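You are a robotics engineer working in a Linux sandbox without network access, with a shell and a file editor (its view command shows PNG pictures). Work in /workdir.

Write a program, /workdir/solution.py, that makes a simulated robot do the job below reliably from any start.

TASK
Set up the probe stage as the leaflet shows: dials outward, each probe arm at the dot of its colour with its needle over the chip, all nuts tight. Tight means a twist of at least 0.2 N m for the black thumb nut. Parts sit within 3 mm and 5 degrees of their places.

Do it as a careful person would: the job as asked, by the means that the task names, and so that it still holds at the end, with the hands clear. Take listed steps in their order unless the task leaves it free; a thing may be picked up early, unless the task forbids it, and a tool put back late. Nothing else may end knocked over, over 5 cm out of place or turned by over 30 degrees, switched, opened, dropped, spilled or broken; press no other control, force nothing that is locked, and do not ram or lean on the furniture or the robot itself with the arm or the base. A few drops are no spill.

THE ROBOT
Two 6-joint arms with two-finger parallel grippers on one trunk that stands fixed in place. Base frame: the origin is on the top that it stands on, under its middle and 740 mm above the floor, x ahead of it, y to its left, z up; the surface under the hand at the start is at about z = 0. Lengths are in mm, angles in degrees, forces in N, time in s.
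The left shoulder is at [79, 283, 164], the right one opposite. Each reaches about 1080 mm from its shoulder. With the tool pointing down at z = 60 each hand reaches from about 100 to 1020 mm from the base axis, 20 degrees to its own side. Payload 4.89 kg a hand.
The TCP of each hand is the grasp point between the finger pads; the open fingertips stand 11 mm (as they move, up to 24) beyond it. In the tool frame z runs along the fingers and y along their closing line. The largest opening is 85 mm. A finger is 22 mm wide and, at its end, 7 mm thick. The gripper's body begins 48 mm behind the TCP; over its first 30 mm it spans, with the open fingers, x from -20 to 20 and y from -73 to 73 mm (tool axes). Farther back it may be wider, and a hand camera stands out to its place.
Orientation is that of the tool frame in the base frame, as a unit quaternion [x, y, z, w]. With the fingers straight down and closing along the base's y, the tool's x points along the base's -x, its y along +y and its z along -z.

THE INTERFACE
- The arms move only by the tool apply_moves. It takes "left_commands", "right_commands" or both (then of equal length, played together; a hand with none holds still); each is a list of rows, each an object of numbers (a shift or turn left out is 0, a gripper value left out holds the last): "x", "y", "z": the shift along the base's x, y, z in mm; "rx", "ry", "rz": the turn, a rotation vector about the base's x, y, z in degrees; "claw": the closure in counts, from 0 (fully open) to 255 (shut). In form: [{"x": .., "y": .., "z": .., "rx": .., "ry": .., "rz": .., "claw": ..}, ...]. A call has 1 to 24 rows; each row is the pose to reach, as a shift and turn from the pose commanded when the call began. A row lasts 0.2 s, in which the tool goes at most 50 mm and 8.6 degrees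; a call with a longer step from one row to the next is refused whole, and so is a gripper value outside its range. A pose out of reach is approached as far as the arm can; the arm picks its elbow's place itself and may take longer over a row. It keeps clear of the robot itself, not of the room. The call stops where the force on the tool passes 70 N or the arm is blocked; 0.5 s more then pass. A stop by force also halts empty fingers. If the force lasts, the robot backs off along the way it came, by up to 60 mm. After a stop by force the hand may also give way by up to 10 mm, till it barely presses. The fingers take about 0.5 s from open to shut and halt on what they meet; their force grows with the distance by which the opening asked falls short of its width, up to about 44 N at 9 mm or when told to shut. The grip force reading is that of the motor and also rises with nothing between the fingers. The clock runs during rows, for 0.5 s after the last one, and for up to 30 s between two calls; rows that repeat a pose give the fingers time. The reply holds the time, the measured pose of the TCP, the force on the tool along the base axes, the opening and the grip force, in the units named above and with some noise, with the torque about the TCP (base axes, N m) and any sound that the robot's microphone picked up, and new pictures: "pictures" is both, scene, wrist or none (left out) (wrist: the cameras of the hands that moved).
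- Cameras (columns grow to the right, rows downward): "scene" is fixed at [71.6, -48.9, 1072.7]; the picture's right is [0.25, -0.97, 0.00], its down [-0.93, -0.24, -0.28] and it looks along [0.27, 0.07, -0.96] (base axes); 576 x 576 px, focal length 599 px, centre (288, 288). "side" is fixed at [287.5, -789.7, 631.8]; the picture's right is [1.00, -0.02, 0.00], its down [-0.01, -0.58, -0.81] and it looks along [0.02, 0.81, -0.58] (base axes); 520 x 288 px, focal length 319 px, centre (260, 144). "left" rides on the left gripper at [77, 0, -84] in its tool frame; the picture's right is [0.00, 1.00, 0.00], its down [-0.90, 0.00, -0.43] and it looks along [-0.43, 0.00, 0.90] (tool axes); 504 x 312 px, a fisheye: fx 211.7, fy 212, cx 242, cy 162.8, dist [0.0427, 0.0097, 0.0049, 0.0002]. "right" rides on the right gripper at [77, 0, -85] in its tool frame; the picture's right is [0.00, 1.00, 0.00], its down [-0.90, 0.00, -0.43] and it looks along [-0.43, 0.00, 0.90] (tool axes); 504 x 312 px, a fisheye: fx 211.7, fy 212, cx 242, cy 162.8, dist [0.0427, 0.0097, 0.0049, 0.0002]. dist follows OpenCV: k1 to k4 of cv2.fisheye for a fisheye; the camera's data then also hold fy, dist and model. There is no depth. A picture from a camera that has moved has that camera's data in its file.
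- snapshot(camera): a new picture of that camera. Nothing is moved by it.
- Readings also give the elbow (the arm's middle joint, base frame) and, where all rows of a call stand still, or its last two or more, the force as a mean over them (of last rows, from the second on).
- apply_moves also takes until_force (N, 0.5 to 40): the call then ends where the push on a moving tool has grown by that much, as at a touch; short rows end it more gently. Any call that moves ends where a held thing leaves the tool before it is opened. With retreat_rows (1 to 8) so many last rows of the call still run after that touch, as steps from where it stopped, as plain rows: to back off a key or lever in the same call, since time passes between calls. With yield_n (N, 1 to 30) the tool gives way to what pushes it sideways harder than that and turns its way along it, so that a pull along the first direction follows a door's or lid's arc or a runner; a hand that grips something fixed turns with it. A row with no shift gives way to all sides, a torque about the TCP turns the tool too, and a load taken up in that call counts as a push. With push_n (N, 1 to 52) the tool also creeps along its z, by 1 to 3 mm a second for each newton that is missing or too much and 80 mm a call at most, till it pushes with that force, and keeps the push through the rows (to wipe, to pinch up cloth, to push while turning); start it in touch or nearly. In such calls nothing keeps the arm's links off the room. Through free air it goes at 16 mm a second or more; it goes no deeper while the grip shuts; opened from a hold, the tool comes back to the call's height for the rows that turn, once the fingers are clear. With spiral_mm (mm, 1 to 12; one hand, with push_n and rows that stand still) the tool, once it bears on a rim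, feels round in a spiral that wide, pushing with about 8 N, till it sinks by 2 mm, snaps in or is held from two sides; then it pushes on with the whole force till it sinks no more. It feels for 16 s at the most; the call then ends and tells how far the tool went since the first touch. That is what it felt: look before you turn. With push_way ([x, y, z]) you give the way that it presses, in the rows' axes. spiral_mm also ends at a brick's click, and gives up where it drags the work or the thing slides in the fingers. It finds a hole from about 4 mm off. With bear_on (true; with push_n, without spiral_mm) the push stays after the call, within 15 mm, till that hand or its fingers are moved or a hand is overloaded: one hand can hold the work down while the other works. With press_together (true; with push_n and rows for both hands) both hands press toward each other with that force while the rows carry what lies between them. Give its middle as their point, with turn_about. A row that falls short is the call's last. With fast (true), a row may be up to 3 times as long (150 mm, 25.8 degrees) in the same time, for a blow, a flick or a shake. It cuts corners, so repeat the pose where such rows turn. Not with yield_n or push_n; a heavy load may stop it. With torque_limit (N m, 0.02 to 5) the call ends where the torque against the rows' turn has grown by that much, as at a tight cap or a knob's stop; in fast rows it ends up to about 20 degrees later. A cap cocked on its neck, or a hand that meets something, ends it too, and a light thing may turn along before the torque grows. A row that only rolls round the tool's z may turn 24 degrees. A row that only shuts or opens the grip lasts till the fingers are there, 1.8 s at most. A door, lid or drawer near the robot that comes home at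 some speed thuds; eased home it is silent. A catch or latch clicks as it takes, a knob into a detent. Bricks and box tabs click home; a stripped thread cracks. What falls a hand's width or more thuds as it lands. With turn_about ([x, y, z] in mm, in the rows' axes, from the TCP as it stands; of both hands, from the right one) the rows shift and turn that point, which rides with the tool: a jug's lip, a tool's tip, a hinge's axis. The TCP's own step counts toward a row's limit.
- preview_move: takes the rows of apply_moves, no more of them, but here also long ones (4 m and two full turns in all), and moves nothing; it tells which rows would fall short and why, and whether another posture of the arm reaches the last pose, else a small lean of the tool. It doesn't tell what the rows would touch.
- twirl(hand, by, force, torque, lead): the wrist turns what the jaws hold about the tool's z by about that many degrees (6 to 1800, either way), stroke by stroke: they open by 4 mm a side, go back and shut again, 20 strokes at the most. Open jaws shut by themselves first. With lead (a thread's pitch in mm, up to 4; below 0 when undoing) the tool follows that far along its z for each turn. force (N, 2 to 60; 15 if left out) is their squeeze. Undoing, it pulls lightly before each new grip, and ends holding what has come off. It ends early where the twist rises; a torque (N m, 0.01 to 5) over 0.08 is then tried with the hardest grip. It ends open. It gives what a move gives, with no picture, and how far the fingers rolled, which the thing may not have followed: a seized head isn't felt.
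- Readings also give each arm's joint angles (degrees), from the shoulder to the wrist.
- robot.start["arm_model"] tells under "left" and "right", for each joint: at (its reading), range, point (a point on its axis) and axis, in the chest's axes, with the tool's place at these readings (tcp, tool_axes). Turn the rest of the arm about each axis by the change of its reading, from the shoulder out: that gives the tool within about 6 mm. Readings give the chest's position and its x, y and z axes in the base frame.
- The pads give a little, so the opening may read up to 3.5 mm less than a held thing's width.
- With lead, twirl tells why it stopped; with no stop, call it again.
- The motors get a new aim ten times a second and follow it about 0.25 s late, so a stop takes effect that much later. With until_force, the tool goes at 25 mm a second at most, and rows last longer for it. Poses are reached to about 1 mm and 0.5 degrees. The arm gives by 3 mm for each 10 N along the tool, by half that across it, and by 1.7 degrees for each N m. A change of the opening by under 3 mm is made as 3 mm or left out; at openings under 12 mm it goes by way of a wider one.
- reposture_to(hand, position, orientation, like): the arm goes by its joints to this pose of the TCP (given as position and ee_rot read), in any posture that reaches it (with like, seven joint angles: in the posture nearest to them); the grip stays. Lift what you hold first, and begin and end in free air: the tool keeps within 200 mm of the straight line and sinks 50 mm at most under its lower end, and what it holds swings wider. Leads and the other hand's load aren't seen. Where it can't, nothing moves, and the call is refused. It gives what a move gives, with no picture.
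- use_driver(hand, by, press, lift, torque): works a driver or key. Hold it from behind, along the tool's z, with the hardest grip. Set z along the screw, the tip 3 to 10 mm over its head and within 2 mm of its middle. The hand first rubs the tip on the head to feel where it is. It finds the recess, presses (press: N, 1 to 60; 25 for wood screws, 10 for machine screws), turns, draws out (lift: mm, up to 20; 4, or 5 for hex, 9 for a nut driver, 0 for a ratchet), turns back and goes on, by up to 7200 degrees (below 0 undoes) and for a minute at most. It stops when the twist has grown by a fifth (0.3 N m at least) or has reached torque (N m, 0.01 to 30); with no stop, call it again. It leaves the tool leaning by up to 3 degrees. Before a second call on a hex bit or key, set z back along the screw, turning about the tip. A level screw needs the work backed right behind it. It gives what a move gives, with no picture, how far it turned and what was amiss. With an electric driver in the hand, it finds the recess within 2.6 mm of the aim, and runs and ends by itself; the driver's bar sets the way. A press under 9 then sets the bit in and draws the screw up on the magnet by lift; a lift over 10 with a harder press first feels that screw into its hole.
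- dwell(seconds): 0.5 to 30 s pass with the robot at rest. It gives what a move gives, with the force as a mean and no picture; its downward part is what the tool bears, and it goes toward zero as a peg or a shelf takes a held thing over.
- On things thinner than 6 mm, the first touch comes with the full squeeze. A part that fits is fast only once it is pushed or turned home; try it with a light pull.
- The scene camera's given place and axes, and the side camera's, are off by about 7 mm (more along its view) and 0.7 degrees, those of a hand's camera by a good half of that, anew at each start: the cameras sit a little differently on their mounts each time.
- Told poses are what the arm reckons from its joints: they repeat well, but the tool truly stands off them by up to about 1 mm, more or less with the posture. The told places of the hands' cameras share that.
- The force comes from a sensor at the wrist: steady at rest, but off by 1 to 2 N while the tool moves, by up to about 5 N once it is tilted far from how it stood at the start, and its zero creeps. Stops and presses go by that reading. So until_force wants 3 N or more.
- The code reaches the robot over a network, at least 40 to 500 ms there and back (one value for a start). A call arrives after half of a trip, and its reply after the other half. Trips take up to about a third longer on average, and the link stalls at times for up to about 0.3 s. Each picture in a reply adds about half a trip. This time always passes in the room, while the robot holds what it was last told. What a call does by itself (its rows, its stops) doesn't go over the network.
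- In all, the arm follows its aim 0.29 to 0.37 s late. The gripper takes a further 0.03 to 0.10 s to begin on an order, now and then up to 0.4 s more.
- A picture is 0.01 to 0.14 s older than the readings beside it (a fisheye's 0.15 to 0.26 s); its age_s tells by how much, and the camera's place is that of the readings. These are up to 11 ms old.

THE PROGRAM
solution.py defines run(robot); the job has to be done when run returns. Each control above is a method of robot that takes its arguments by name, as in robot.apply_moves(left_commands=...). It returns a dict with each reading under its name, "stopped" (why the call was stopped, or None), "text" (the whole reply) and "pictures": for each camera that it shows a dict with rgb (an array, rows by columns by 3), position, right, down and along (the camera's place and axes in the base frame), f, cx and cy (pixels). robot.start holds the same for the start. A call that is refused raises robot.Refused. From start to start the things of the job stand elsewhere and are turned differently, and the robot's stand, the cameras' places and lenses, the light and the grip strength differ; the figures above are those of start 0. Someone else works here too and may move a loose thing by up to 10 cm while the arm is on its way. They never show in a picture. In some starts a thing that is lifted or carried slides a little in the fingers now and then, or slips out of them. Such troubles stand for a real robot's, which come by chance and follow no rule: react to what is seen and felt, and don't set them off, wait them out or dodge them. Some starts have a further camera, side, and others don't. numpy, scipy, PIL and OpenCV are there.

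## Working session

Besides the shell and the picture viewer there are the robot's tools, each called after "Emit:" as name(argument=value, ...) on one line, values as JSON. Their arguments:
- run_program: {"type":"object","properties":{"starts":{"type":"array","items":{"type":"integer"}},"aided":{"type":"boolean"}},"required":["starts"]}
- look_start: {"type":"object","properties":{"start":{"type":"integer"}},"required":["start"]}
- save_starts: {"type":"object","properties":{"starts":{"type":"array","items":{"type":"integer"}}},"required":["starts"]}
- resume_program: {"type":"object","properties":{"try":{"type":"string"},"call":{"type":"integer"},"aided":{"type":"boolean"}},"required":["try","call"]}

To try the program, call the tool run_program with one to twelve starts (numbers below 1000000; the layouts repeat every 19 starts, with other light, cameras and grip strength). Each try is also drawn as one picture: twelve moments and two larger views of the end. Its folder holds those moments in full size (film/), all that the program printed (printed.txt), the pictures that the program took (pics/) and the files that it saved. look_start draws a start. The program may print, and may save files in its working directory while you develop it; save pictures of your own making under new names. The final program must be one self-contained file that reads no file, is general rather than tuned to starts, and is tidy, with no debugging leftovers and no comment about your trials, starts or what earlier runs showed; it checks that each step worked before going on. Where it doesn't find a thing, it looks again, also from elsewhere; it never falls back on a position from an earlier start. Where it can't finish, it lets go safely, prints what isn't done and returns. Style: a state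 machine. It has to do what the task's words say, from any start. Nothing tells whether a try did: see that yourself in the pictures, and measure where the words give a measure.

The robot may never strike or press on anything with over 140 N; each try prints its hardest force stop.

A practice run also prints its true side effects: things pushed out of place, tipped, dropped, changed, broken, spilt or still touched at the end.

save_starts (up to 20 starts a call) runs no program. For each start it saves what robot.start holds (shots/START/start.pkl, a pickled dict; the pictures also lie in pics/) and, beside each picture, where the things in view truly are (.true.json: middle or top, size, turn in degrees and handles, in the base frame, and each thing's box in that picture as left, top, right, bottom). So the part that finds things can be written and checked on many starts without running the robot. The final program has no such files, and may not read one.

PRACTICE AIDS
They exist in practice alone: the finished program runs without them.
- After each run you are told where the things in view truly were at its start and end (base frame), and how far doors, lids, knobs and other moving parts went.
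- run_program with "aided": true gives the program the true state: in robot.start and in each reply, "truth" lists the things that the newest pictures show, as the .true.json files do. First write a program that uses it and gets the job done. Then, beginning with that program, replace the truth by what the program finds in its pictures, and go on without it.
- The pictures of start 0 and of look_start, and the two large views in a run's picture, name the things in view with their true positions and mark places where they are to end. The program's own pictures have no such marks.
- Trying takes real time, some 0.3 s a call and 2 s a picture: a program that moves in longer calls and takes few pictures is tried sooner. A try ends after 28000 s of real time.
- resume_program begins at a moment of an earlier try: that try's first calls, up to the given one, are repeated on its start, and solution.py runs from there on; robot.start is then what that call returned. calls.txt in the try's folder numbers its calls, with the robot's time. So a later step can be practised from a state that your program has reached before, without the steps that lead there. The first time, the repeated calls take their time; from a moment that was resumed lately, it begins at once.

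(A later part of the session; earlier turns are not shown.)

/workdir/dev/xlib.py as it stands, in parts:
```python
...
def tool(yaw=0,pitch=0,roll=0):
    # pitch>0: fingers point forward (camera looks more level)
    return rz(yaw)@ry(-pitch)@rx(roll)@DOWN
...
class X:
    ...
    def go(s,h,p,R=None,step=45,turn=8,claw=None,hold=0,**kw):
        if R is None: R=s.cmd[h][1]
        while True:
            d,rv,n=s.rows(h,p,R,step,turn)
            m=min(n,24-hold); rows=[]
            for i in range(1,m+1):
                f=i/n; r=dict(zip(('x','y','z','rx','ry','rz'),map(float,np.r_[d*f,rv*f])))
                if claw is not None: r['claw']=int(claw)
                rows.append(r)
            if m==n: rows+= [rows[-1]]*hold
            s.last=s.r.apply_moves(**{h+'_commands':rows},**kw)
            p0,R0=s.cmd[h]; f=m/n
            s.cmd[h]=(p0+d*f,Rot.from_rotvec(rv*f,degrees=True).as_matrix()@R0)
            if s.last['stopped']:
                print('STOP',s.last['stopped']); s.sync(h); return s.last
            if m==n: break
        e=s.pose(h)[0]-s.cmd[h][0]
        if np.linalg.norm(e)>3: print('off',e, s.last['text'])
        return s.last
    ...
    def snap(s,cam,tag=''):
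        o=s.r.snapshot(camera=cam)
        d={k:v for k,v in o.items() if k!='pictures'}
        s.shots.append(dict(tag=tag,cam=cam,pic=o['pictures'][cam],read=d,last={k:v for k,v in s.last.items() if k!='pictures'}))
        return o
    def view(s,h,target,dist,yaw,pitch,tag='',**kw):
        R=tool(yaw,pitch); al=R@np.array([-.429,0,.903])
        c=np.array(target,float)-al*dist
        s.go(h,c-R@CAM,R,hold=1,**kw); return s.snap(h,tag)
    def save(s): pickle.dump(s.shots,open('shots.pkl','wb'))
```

```bash
cd /workdir; ls runs runs/002_start0 runs/002_start0/pics | head -80; cat runs/002_start0/calls.txt | cut -c1-250; grep -n -i -E "off|STOP|reach" runs/002_start0/printed.txt
```

```text
runs:
002_start0

runs/002_start0:
calls.txt
film
film.png
pics
printed.txt
shots.pkl
solution.py

runs/002_start0/pics:
000_left.json
000_left.png
000_right.json
000_right.png
000_scene.json
000_scene.png
000_side.json
000_side.png
005_right.json
005_right.png
007_right.json
007_right.png
009_right.json
009_right.png
012_right.json
012_right.png
015_right.json
015_right.png
018_right.json
018_right.png
020_right.json
020_right.png
023_right.json
023_right.png
027_right.json
027_right.png
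029_right.json
029_right.png
033_right.json
033_right.png
035_right.json
035_right.png
039_left.json
039_left.png
041_left.json
041_left.png
044_left.json
044_left.png
045_scene.json
045_scene.png
1 1.7 s apply_moves
2 3.4 s apply_moves
3 5.3 s apply_moves
4 5.7 s snapshot
5 7.6 s apply_moves
6 7.9 s snapshot
7 9.8 s apply_moves
8 10.2 s snapshot
9 11.9 s apply_moves
10 12.2 s snapshot
11 14.3 s apply_moves
12 16.0 s apply_moves
13 16.4 s snapshot
14 18.9 s apply_moves
15 19.2 s snapshot
16 21.7 s apply_moves
17 22.1 s snapshot
18 24.1 s apply_moves
19 24.5 s snapshot
20 28.1 s apply_moves
21 30.0 s apply_moves
22 30.4 s snapshot
23 32.5 s apply_moves
24 32.9 s snapshot
25 35.2 s apply_moves
26 37.1 s apply_moves
27 37.5 s snapshot
28 39.8 s apply_moves
29 40.1 s snapshot
30 42.2 s apply_moves
31 44.8 s apply_moves
32 45.1 s snapshot
33 47.1 s apply_moves
34 47.4 s snapshot
35 49.1 s apply_moves
36 49.4 s snapshot
37 50.0 s snapshot
22:dict_keys(['stopped', 'text', 'taken', 'truth', 'pictures'])
23:off [13.02  5.45 -4.56] clock: 32.5
40:right hand out of reach, approached as far as the arm can: row 5 (row 5: the arm would meet the robot's body; short by 8.0 mm and 9.0 degrees)
44:off [12.6  5.8 -5.3] clock: 35.2
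64:off [12.44  5.3  -5.04] clock: 37.1
84:off [13.04  5.4  -5.44] clock: 39.8
104:off [12.3  5.7 -5.3] clock: 42.2
124:off [  2.48 -28.9  -20.06] clock: 49.1
133:left hand out of reach, approached as far as the arm can: row 3 (row 3: the arm would meet the robot's body; short by 3.0 mm and 1.0 degrees)
```

```bash
cd /workdir; cat > dev/mont.py <<'EOF'
import cv2, numpy as np, sys
def mont(ims, cols, scale, out, labels=None):
    ims=[cv2.resize(i,None,fx=scale,fy=scale,interpolation=cv2.INTER_CUBIC) for i in ims]
    H=max(i.shape[0] for i in ims); W=max(i.shape[1] for i in ims)
    rows=(len(ims)+cols-1)//cols
    o=np.zeros((rows*H,cols*W,3),np.uint8)
    for k,i in enumerate(ims):
        if i.ndim==2: i=cv2.cvtColor(i,cv2.COLOR_GRAY2BGR)
        i=i.copy()
        if labels: cv2.putText(i,str(labels[k]),(3,13),cv2.FONT_HERSHEY_SIMPLEX,.45,(0,0,255),1)
        o[k//cols*H:k//cols*H+i.shape[0],k%cols*W:k%cols*W+i.shape[1]]=i
    cv2.imwrite(out,o)
if __name__=='__main__':
    out,cols,scale=sys.argv[1],int(sys.argv[2]),float(sys.argv[3])
    mont([cv2.imread(f) for f in sys.argv[4:]],cols,scale,out,[f.split('/')[-1][:-4] for f in sys.argv[4:]])
EOF
P=runs/002_start0/pics; python3 dev/mont.py v/a.png 2 1.9 $P/005_right.png $P/007_right.png $P/009_right.png $P/012_right.png;  python3 dev/mont.py v/b.png 2 1.9 $P/015_right.png $P/018_right.png $P/020_right.png $P/023_right.png; python3 dev/mont.py v/c.png 2 1.9 $P/027_right.png $P/029_right.png $P/033_right.png $P/035_right.png $P/039_left.png $P/041_left.png
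```

```text
(no output)
```

View /workdir/v/a.png

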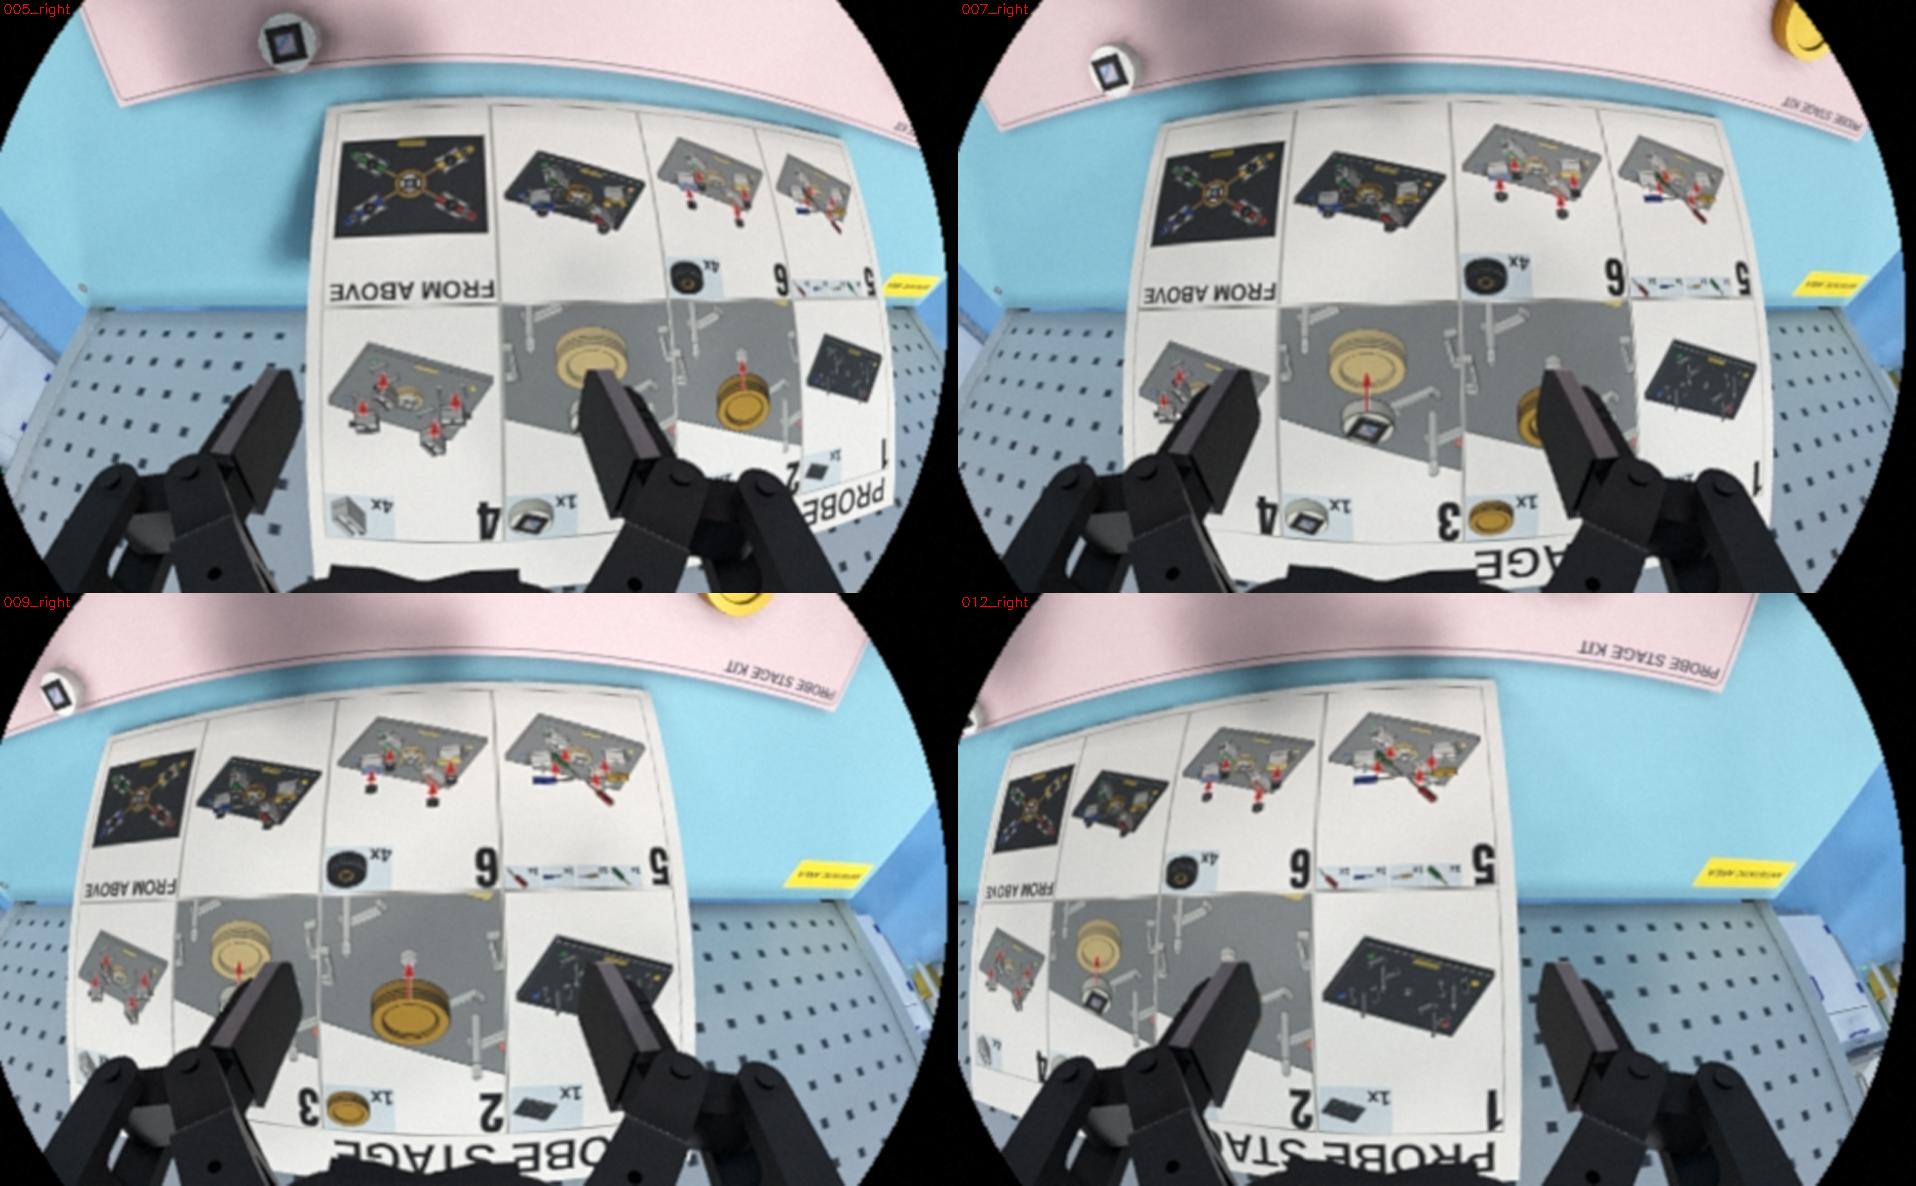

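View /workdir/v/b.png

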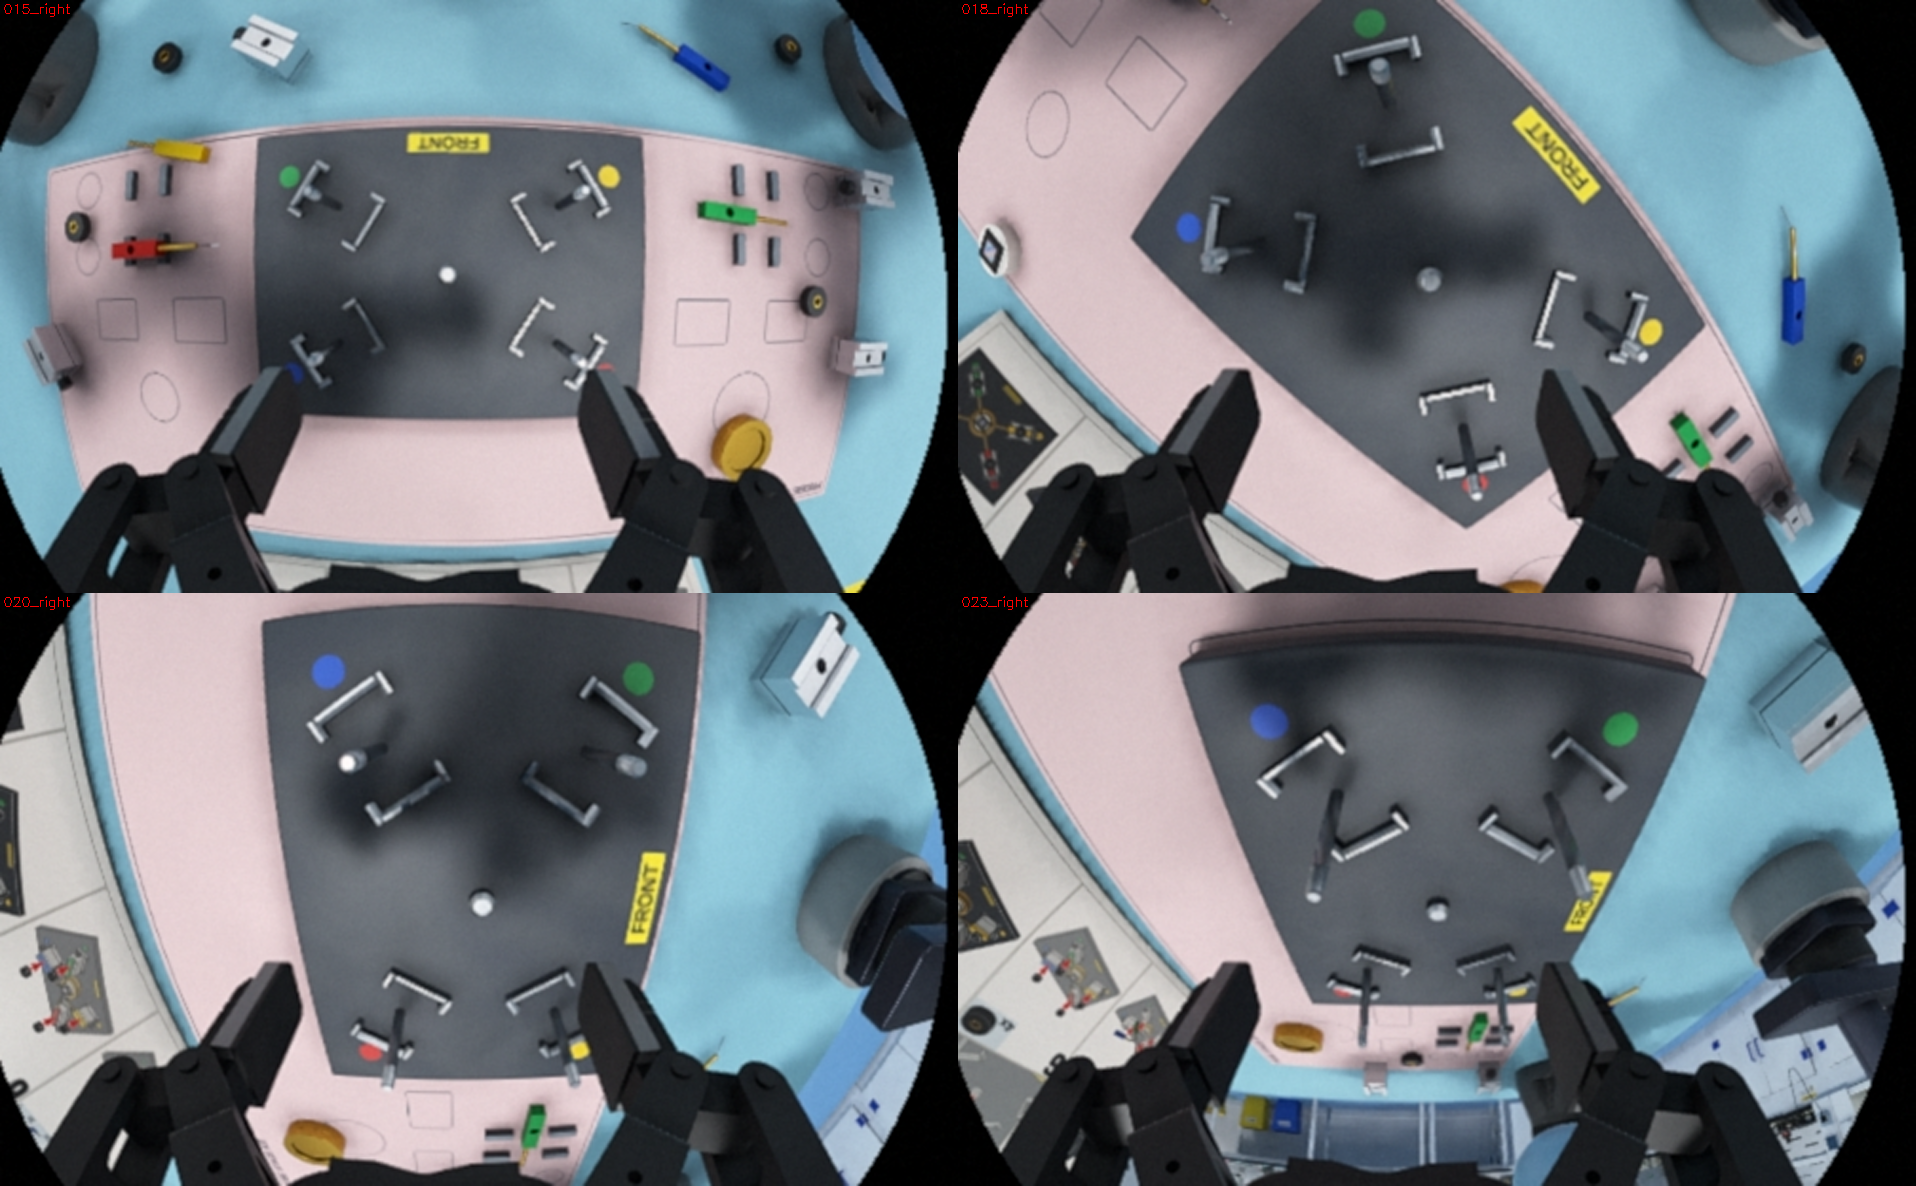

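View /workdir/v/c.png

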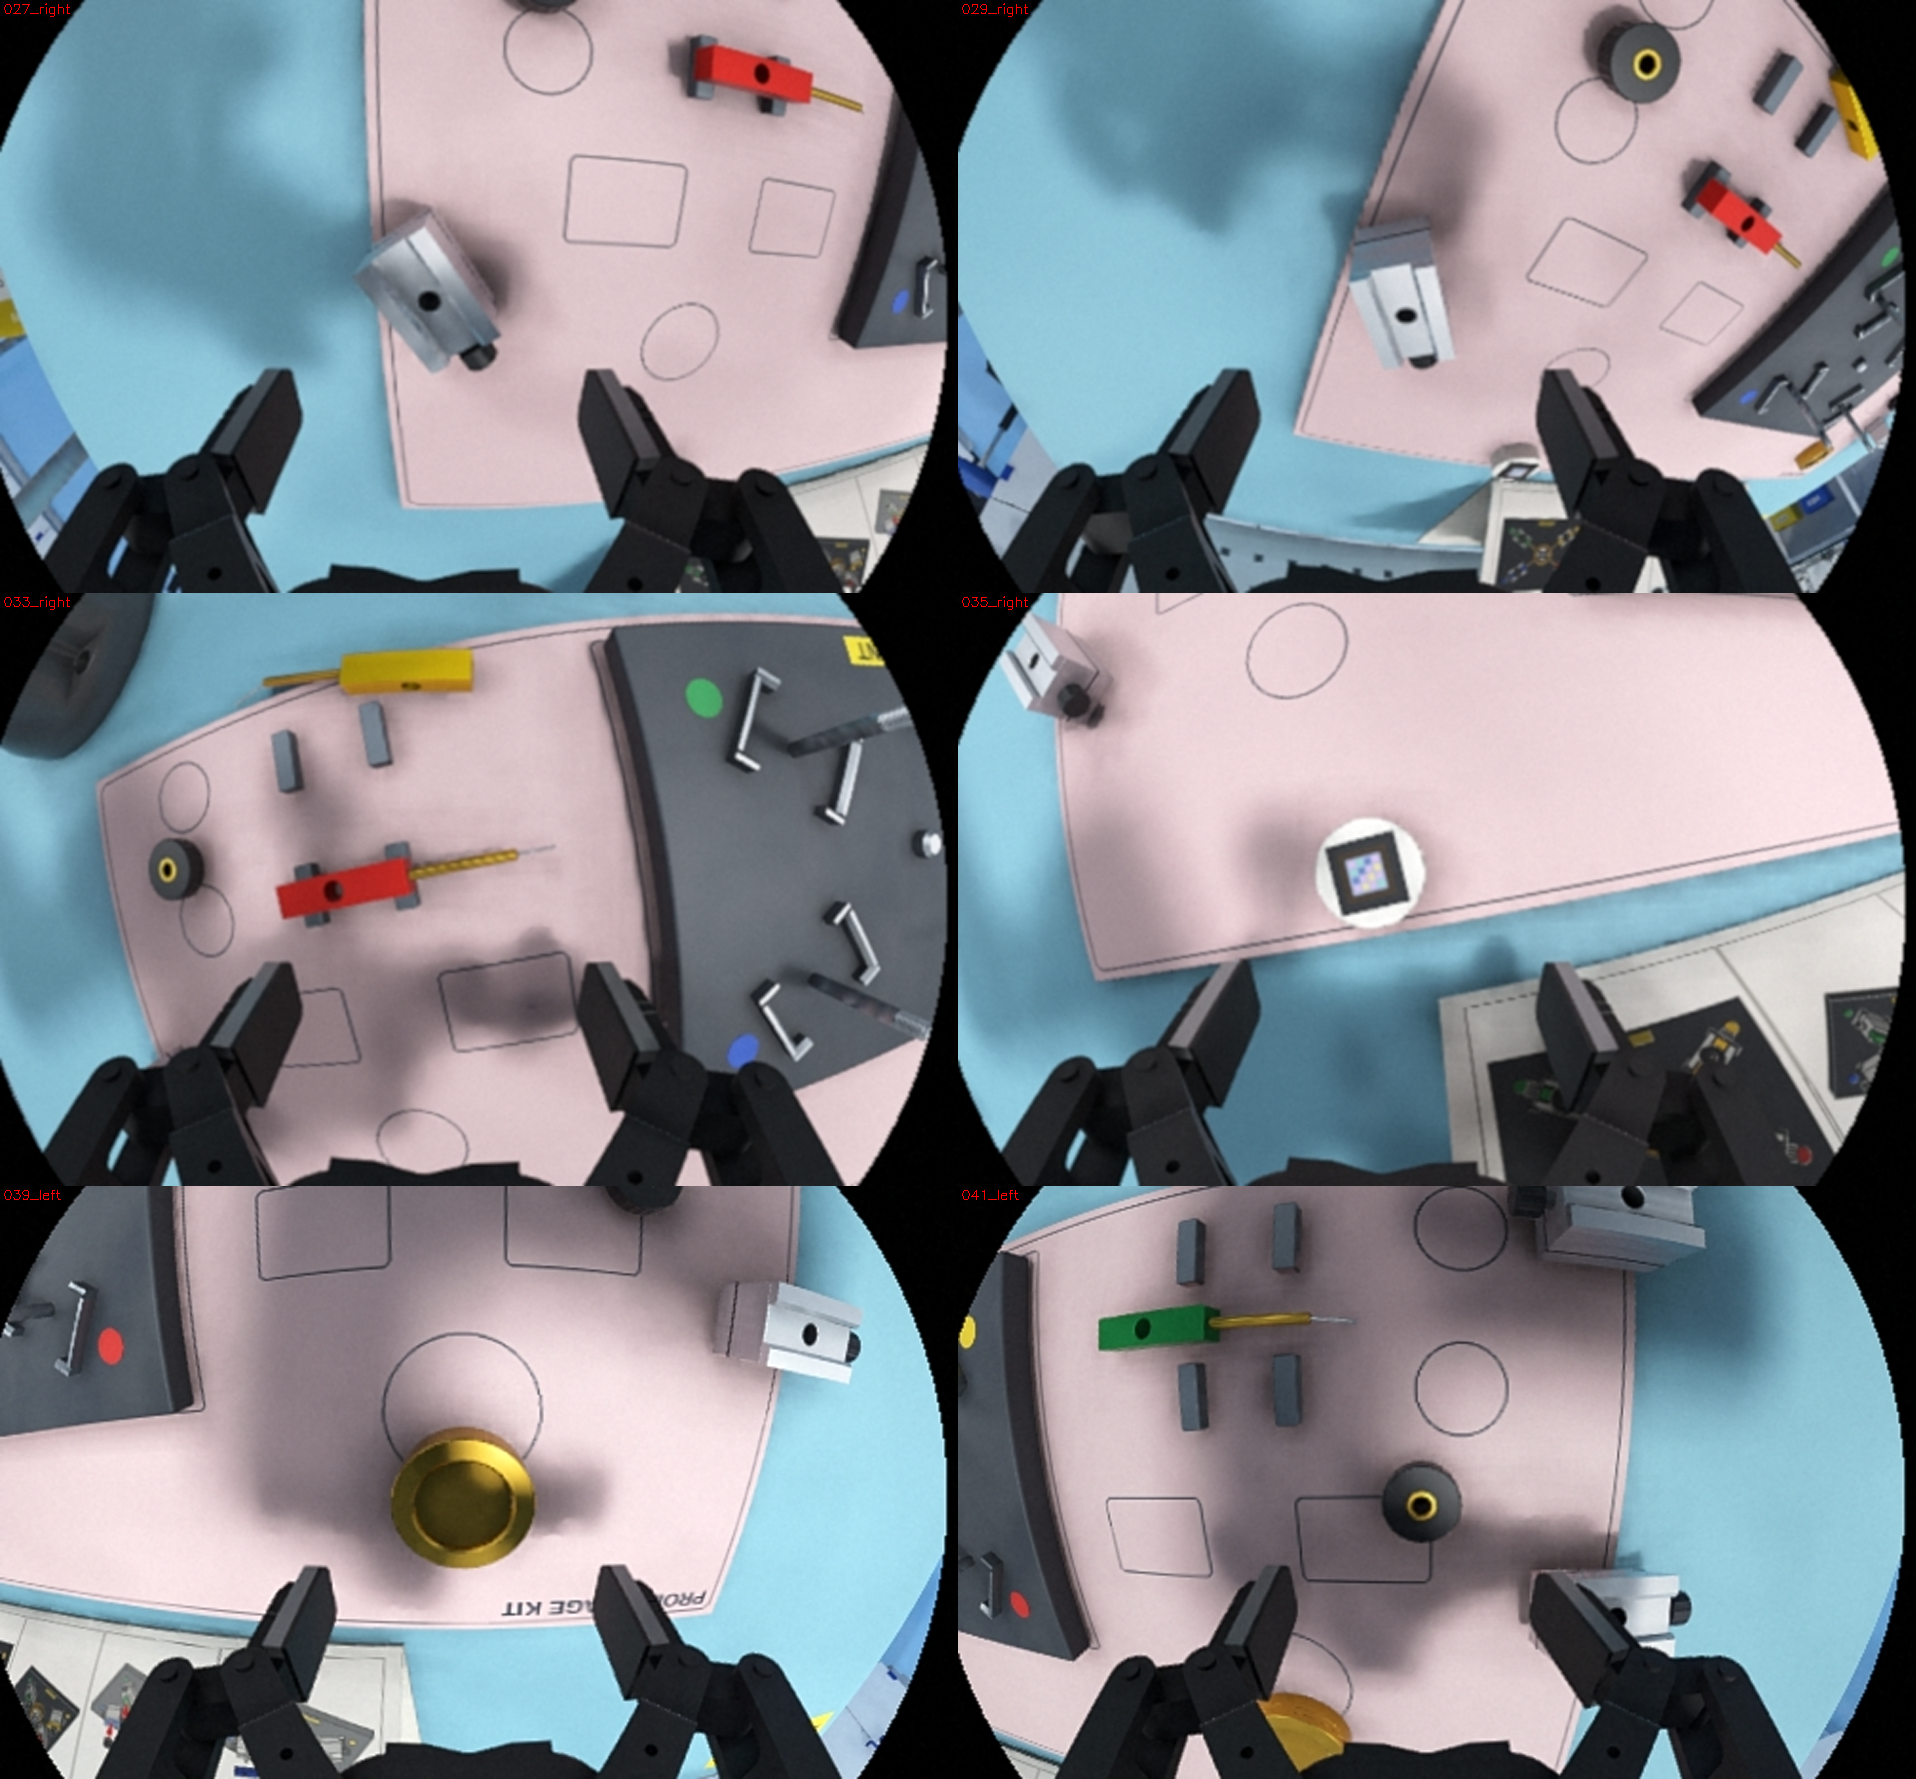

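```bash
cd /workdir; python3 -c "
import pickle
S=pickle.load(open('runs/002_start0/shots.pkl','rb'))
for k in (4,7):
  for t in S[k]['read']['truth']: 
    if 'stage' in t['name'] or 'chip' in t['name']: print(t)
print(S[4]['read']['text'], S[4]['read']['taken'])
print(S[4]['last'].keys())
"; sed -n 1,22p runs/002_start0/printed.txt; ls runs/002_start0/film
```

```text
{'name': 'chip carrier', 'centre': [462.0, -235.0, 16.0], 'size': [36.0, 36.0, 15.0], 'yaw': 3.0, 'tilt': 0, 'foot_top_z': [8.0, 23.0]}
{'name': 'probe stage', 'centre': [273.0, -10.0, 44.0], 'size': [260.0, 190.0, 72.0], 'yaw': -90.0, 'tilt': 0, 'foot_top_z': [8.0, 80.0]}
{'name': 'chip carrier', 'centre': [462.0, -235.0, 16.0], 'size': [36.0, 36.0, 15.0], 'yaw': 3.0, 'tilt': 0, 'foot_top_z': [8.0, 23.0]}
{'name': 'probe stage', 'centre': [273.0, -10.0, 44.0], 'size': [260.0, 190.0, 72.0], 'yaw': -90.0, 'tilt': 0, 'foot_top_z': [8.0, 80.0]}
taken 
dict_keys(['stopped', 'text', 'clock', 'left_position', 'left_ee_rot', 'left_force', 'left_ft_torque', 'left_opening', 'left_gripper_force', 'left_joint angles', 'left_elbow', 'right_position', 'right_ee_rot', 'right_force', 'right_ft_torque', 'right_opening', 'right_gripper_force', 'right_joint angles', 'right_elbow', "right joints allow a turn about the tool's z of", 'chest position', 'chest axes', 'truth'])
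clock: 3.4
left_position: [400.4, 419.2, 299.5]
left_ee_rot: [0.0, 1.0, 0.0, 0.0]
left_force: [0.0, -0.4, 0.3]
left_ft_torque: [0.08, 0.0, 0.01]
left_opening: 85.2
left_gripper_force: 0.0
left_joint angles: [-23.1, -24.9, 0.0, 116.1, 91.1, 90.0, -23.1]
left_elbow: [-102.1, 343.0, 549.9]
right_position: [400.1, -160.5, 330.3]
right_ee_rot: [0.0, 1.0, 0.001, 0.002]
right_force: [0.0, -0.4, 0.8]
right_ft_torque: [0.07, 0.01, 0.01]
right_opening: 85.2
right_gripper_force: 0.0
right_joint angles: [19.1, -11.7, 0.0, 102.9, 91.3, 90.0, 19.1]
right_elbow: [-24.1, -442.1, 580.0]
right joints allow a turn about the tool's z of: [150.0, -190.0]
chest position: [-0.0, -0.0, 164.0]
chest axes: [[1.0, -0.0001, 0.0], [0.0001, 1.0, 0.0], [0.0, 0.0, 1.0]]
taken
dict_keys(['stopped', 'text', 'taken', 'truth', 'pictures'])
00_0s.png
01_5s.png
02_12s.png
03_19s.png
04_24s.png
05_30s.png
06_30s.png
07_35s.png
08_42s.png
09_47s.png
10_50s.png
11_50s.png
```

View /workdir/runs/002_start0/film.png

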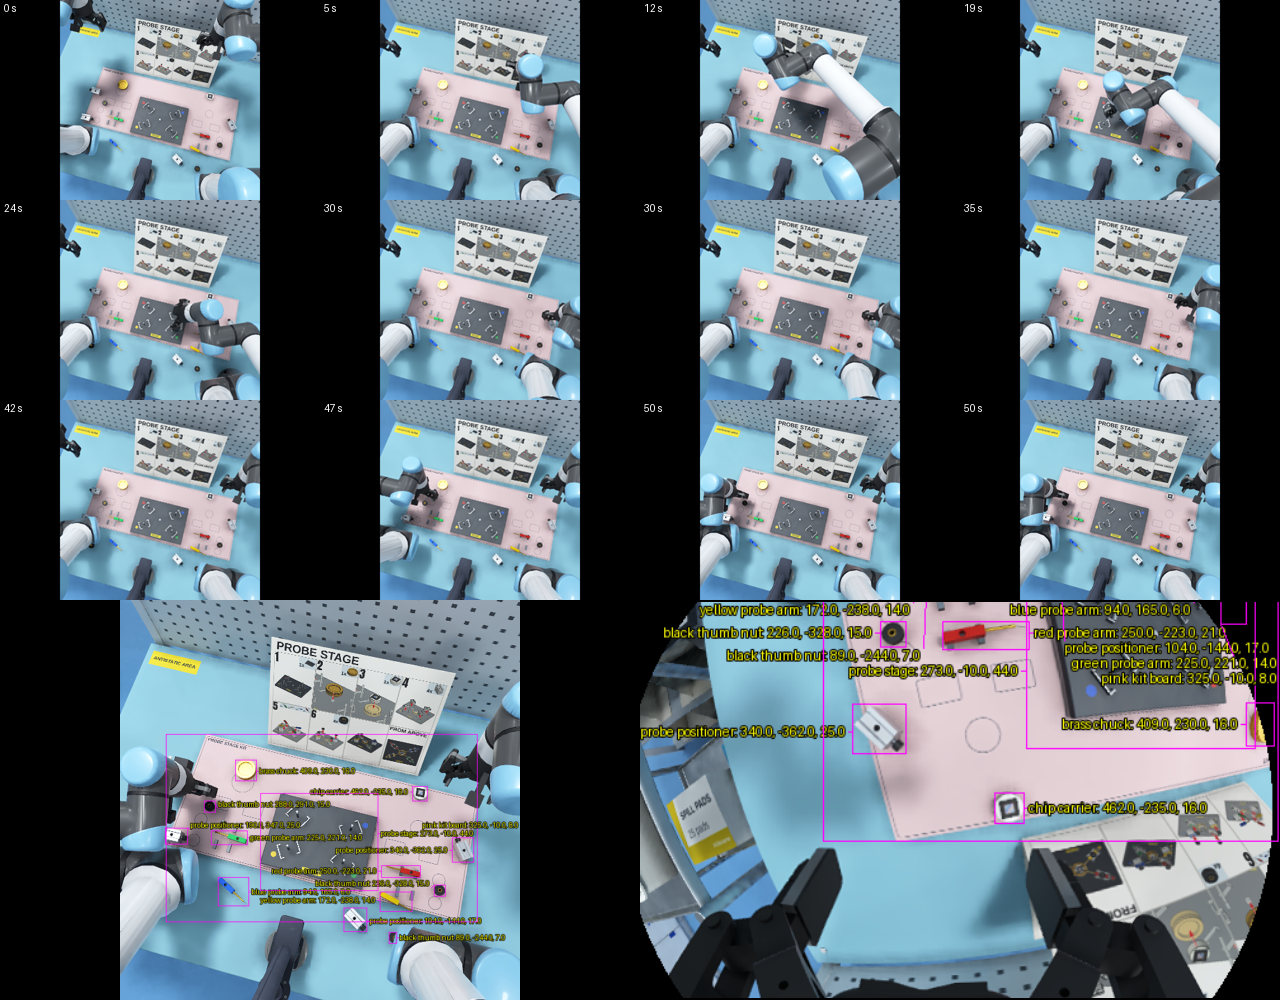

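```bash
cd /workdir; sed -i "s/        if np.linalg.norm(e)>3: print('off',e, s.last\['text'\])/        if np.linalg.norm(e)>2.5: print('off',e,[l for l in s.last['text'].split(chr(10)) if 'reach' in l]); s.sync(h)/" dev/xlib.py; cat > dev/e2.py <<'EOF'
def run(robot):
    x=X(robot); t0=time.time()
    x.go('left',[450,500,330],tool(0)); x.go('right',[450,-500,330],tool(0))
    for h,s in (('right',-1),('left',1)):
        x.go(h,[300,s*150,250],tool(0))
        for yaw in (-120,-60,0,60,120):
            x.go(h,[273,-10,150],tool(yaw),hold=1); x.snap(h,'cal')
        x.go(h,[273,-10,150],tool(0))
        for p,yaw,pitch in (([340,-10,110],0,0),([340,-10,220],0,0),([310,-10,140],0,-25),([273,-10,110],-s*90,25),([273,-10-s*60,110],-s*90,0)):
            x.go(h,p,tool(yaw,pitch),hold=1); x.snap(h,'cal')
        x.go(h,[300,s*150,250],tool(0))
        x.go(h,[450,s*500,330],tool(0))
    # part close-ups
    h='left'
    x.go(h,[400,250,200],tool(0))
    for p,yaw,pitch in (([340,187,75],0,0),([306,187,75],-90,0),([306,200,75],90,0),([306,187,75],45,0),([306,187,75],-45,0),([306,150,70],-90,30),([275,203,55],0,0),([250,203,55],-90,0),([250,203,55],90,0),([250,203,55],-135,0),([260,288,55],0,0),([244,288,55],-90,0)):
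        x.go(h,p,tool(yaw,pitch),hold=1); x.snap(h,'part')
    x.go(h,[330,330,100],tool(0))
    for p,yaw,pitch in (([380,360,50],0,0),([355,360,50],60,0)):
        x.go(h,p,tool(yaw,pitch),hold=1); x.snap(h,'chuck')
    x.go(h,[450,500,330],tool(0))
    h='right'
    x.go(h,[450,-260,200],tool(0))
    for p,yaw,pitch in (([475,-260,45],0,0),([454,-260,40],90,0),([454,-240,50],90,35)):
        x.go(h,p,tool(yaw,pitch),hold=1); x.snap(h,'chip')
    x.go(h,[400,-200,200],tool(0))
    x.go(h,[273,-240,120],tool(90,0))
    for p,yaw,pitch in (([273,-170,60],90,40),([250,-170,70],90,55)):
        x.go(h,p,tool(yaw,pitch),hold=1); x.snap(h,'studs')
    x.go(h,[350,-200,200],tool(0))
    # leaflet
    for t,d in (([555,-65,70],150),([555,30,70],150),([640,30,175],150),([640,-65,175],150)):
        x.view(h,t,d,0,28,'leaf')
    x.save(); print(time.time()-t0, x.last['clock'])
EOF
cat dev/xlib.py dev/e2.py > solution.py
```

```text
(no output)
```

Emit:
run_program(starts=[1], aided=true)

```text
start 1: the program ran to its end; ended at 180 s after 103 calls; force stops 0; side effects: none; picture: runs/003_start1/film.png
truly, at the start (base frame, mm): brass chuck middle [355.0, 360.0, 16.0], turned 74.0 degrees; chip carrier middle [454.0, -260.0, 16.0], turned -2.0 degrees; probe positioner middle [306.0, 187.0, 25.0], turned 90.0 degrees; red probe arm middle [250.0, -223.0, 21.0], turned -90.0 degrees; probe positioner middle [266.0, -411.0, 21.0], turned -108.0 degrees; blue probe arm middle [197.0, 203.0, 21.0], turned 90.0 degrees; probe positioner middle [306.0, 277.0, 25.0], turned 90.0 degrees; yellow probe arm middle [154.0, -240.0, 11.0], turned -121.0 degrees; probe positioner middle [23.0, -111.0, 17.0], turned 49.0 degrees; green probe arm middle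 [250.0, 203.0, 21.0], turned 90.0 degrees; black thumb nut middle [167.0, -331.0, 15.0], turned 5.0 degrees; black thumb nut middle [244.0, 288.0, 15.0], turned -139.0 degrees; black thumb nut middle [322.0, -358.0, 15.0], turned 98.0 degrees; black thumb nut middle [130.0, 153.0, 7.0], turned -68.0 degrees; probe stage leaflet middle [609.0, 89.0, 133.0], turned -89.0 degrees; pink kit board middle [325.0, -10.0, 8.0], turned -90.0 degrees
truly, at the end (base frame, mm): brass chuck middle [355.0, 360.0, 16.0], turned 74.0 degrees; chip carrier middle [454.0, -260.0, 16.0], turned -2.0 degrees; probe positioner middle [306.0, 187.0, 25.0], turned 90.0 degrees; red probe arm middle [250.0, -223.0, 21.0], turned -90.0 degrees; probe positioner middle [266.0, -411.0, 21.0], turned -108.0 degrees; blue probe arm middle [197.0, 203.0, 21.0], turned 90.0 degrees; probe positioner middle [306.0, 277.0, 25.0], turned 90.0 degrees; yellow probe arm middle [154.0, -240.0, 11.0], turned -121.0 degrees; probe positioner middle [23.0, -111.0, 17.0], turned 49.0 degrees; green probe arm middle [250.0, 203.0, 21.0], turned 90.0 degrees; black thumb nut middle [167.0, -331.0, 15.0], turned 5.0 degrees; black thumb nut middle [244.0, 288.0, 15.0], turned -139.0 degrees; black thumb nut middle [322.0, -358.0, 15.0], turned 98.0 degrees; black thumb nut middle [130.0, 153.0, 7.0], turned -68.0 degrees; probe stage leaflet middle [614.0, 89.0, 133.0], turned -89.0 degrees; pink kit board middle [325.0, -10.0, 8.0], turned -90.0 degrees
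off [ -9.5 -82.    0.3] ['left hand out of reach, approached as far as the arm can: row 1 (row 1: joint 6 at its end (1 is at the shoulder); short by 4.0 mm and 8.0 degrees)']
off [  7.5 -81.2   0.2] ['left hand out of reach, approached as far as the arm can: row 1 (row 1: joint 6 at its end (1 is at the shoulder); short by 4.0 mm and 7.0 degrees)']
off [ -0.4 -12.   10.6] ["right hand out of reach, approached as far as the arm can: row 6 (row 6: the arm would meet the robot's body; short by 16.0 mm and 7.0 degrees)"]
off [ 22.5 -12.1   0.5] ["right hand out of reach, approached as far as the arm can: row 1 (row 1: the arm would meet the robot's body; short by 9.0 mm and 7.0 degrees)"]
113.80925393104553 179.1
```

```bash
cd /workdir; python3 -c "
import pickle,sys,cv2,numpy as np
sys.path.insert(0,'dev'); from mont import mont
S=pickle.load(open('runs/003_start1/shots.pkl','rb'))
for k,s in enumerate(S): h=s['cam']; print(k,s['tag'],h,s['last'][h+'_position'],s['last'][h+'_joint angles'])
g=lambda k:S[k]['pic']['rgb'][60:280,122:362,::-1]
ks=list(range(20,32))
mont([g(k) for k in ks],4,2,'v/a.png',ks)
ks=list(range(32,38))
mont([g(k) for k in ks],3,2.4,'v/b.png',ks)
"
```

```text
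0 cal right [273.0, -10.4, 149.5] [45.6, 0.5, 0.0, 119.6, 119.9, 89.9, 165.4]
1 cal right [272.9, -10.3, 149.5] [45.6, 0.4, 0.0, 119.8, 120.1, 89.8, 105.6]
2 cal right [272.8, -10.2, 149.4] [45.6, 0.5, 0.0, 119.7, 120.1, 89.9, 45.5]
3 cal right [272.8, -10.2, 149.7] [45.7, 0.5, 0.0, 119.6, 120.0, 90.0, -14.3]
4 cal right [272.8, -10.2, 149.5] [45.8, 0.5, 0.0, 119.6, 120.0, 90.1, -74.0]
5 cal right [339.7, -10.7, 110.2] [39.9, 8.4, 0.0, 117.9, 126.1, 89.9, 39.8]
6 cal right [339.7, -10.1, 219.9] [40.0, 1.0, 0.0, 107.9, 108.8, 89.9, 39.8]
7 cal right [309.7, -9.8, 140.0] [35.0, 11.5, 0.0, 106.7, 97.3, 75.9, 32.4]
8 cal right [273.0, -10.2, 109.9] [34.4, -2.3, 0.0, 138.8, 151.2, 69.8, -52.9]
9 cal right [272.5, 49.5, 110.3] [50.7, 10.9, 0.0, 114.9, 125.8, 90.3, -39.2]
10 cal left [273.1, -9.8, 150.2] [47.6, 2.9, 0.0, 117.2, 120.2, 90.3, -72.6]
11 cal left [273.1, -9.8, 150.1] [47.4, 2.9, 0.0, 117.1, 120.0, 90.0, -12.5]
12 cal left [273.1, -9.9, 150.0] [47.4, 2.9, 0.0, 117.1, 120.0, 90.0, 47.5]
13 cal left [273.1, -10.0, 149.9] [47.4, 2.9, 0.0, 117.1, 120.0, 90.0, 107.3]
14 cal left [273.1, -10.1, 149.8] [47.4, 2.9, 0.0, 117.2, 120.1, 89.9, 167.3]
15 cal left [340.1, -9.9, 110.2] [41.7, 10.5, 0.0, 115.3, 125.8, 89.9, 41.9]
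16 cal left [339.6, -9.7, 220.3] [41.8, 3.2, 0.0, 105.6, 108.7, 90.0, 41.9]
17 cal left [310.3, -9.6, 140.1] [36.7, 13.5, 0.0, 104.3, 97.1, 75.3, 34.0]
18 cal left [272.5, -9.8, 109.9] [37.0, 0.4, 0.0, 136.7, 153.0, 70.4, -50.1]
19 cal left [273.1, -69.8, 109.9] [52.1, 13.1, 0.0, 112.2, 125.4, 90.3, -37.7]
20 part left [339.8, 187.0, 74.8] [18.2, -6.2, 0.0, 139.6, 133.4, 90.0, 18.1]
21 part left [305.9, 187.0, 74.8] [20.1, -10.6, 0.0, 143.1, 132.6, 89.9, -69.8]
22 part left [306.4, 200.1, 74.7] [17.8, -12.1, 0.0, 144.1, 132.0, 90.0, 107.8]
23 part left [306.1, 187.0, 75.5] [20.3, -10.6, 0.0, 142.9, 132.4, 90.2, 65.3]
24 part left [305.9, 187.0, 75.1] [20.1, -10.7, 0.0, 143.2, 132.6, 89.9, -24.9]
25 part left [305.9, 150.7, 69.9] [3.1, -13.2, 0.0, 153.6, 142.4, 59.8, -86.4]
26 part left [275.4, 203.4, 54.7] [19.3, -13.5, 0.0, 149.3, 135.9, 90.1, 19.1]
27 part left [250.1, 203.5, 55.2] [21.1, -17.4, 0.0, 151.5, 134.3, 90.1, -68.9]
28 part left [250.4, 203.6, 54.8] [21.1, -17.1, 0.0, 151.3, 134.0, 90.2, 111.0]
29 part left [250.3, 204.8, 55.2] [20.6, -17.5, 0.0, 151.4, 133.6, 89.9, 175.4]
30 part left [250.5, 206.0, 55.3] [19.9, -18.0, 0.0, 151.7, 133.6, 89.4, 175.1]
31 part left [251.5, 206.8, 55.2] [19.6, -18.0, 0.0, 151.6, 133.6, 89.4, 174.8]
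32 chuck left [379.5, 359.9, 49.6] [-13.7, -8.7, 0.0, 146.8, 137.8, 90.1, -13.5]
33 chuck left [354.4, 360.0, 49.7] [-15.1, -13.6, 0.0, 150.3, 136.7, 89.8, 45.3]
34 chip right [474.7, -260.3, 44.8] [3.5, 9.2, 0.0, 130.0, 139.2, 90.0, 3.3]
35 chip right [453.8, -260.3, 40.1] [3.6, 7.5, 0.0, 133.2, 140.6, 89.9, -86.4]
36 chip right [454.0, -240.3, 49.8] [-13.7, 6.7, 0.0, 138.3, 135.7, 56.3, -106.7]
37 studs right [272.6, -182.0, 70.6] [-7.5, -28.0, 0.0, 159.0, 126.3, 57.6, -98.7]
38 studs right [272.5, -182.1, 70.5] [-7.5, -28.0, 0.0, 159.0, 126.3, 57.6, -98.7]
39 leaf right [541.9, -66.1, 120.8] [28.6, 17.2, 0.0, 118.0, 160.3, 103.0, 25.9]
40 leaf right [543.0, 29.9, 120.7] [37.3, 24.5, 0.0, 106.2, 153.8, 106.6, 34.0]
41 leaf right [627.4, 29.4, 225.7] [32.6, 23.9, 0.0, 89.3, 137.5, 104.5, 29.5]
42 leaf right [627.1, -65.3, 225.4] [24.5, 16.3, 0.0, 100.4, 142.8, 101.2, 22.1]
```

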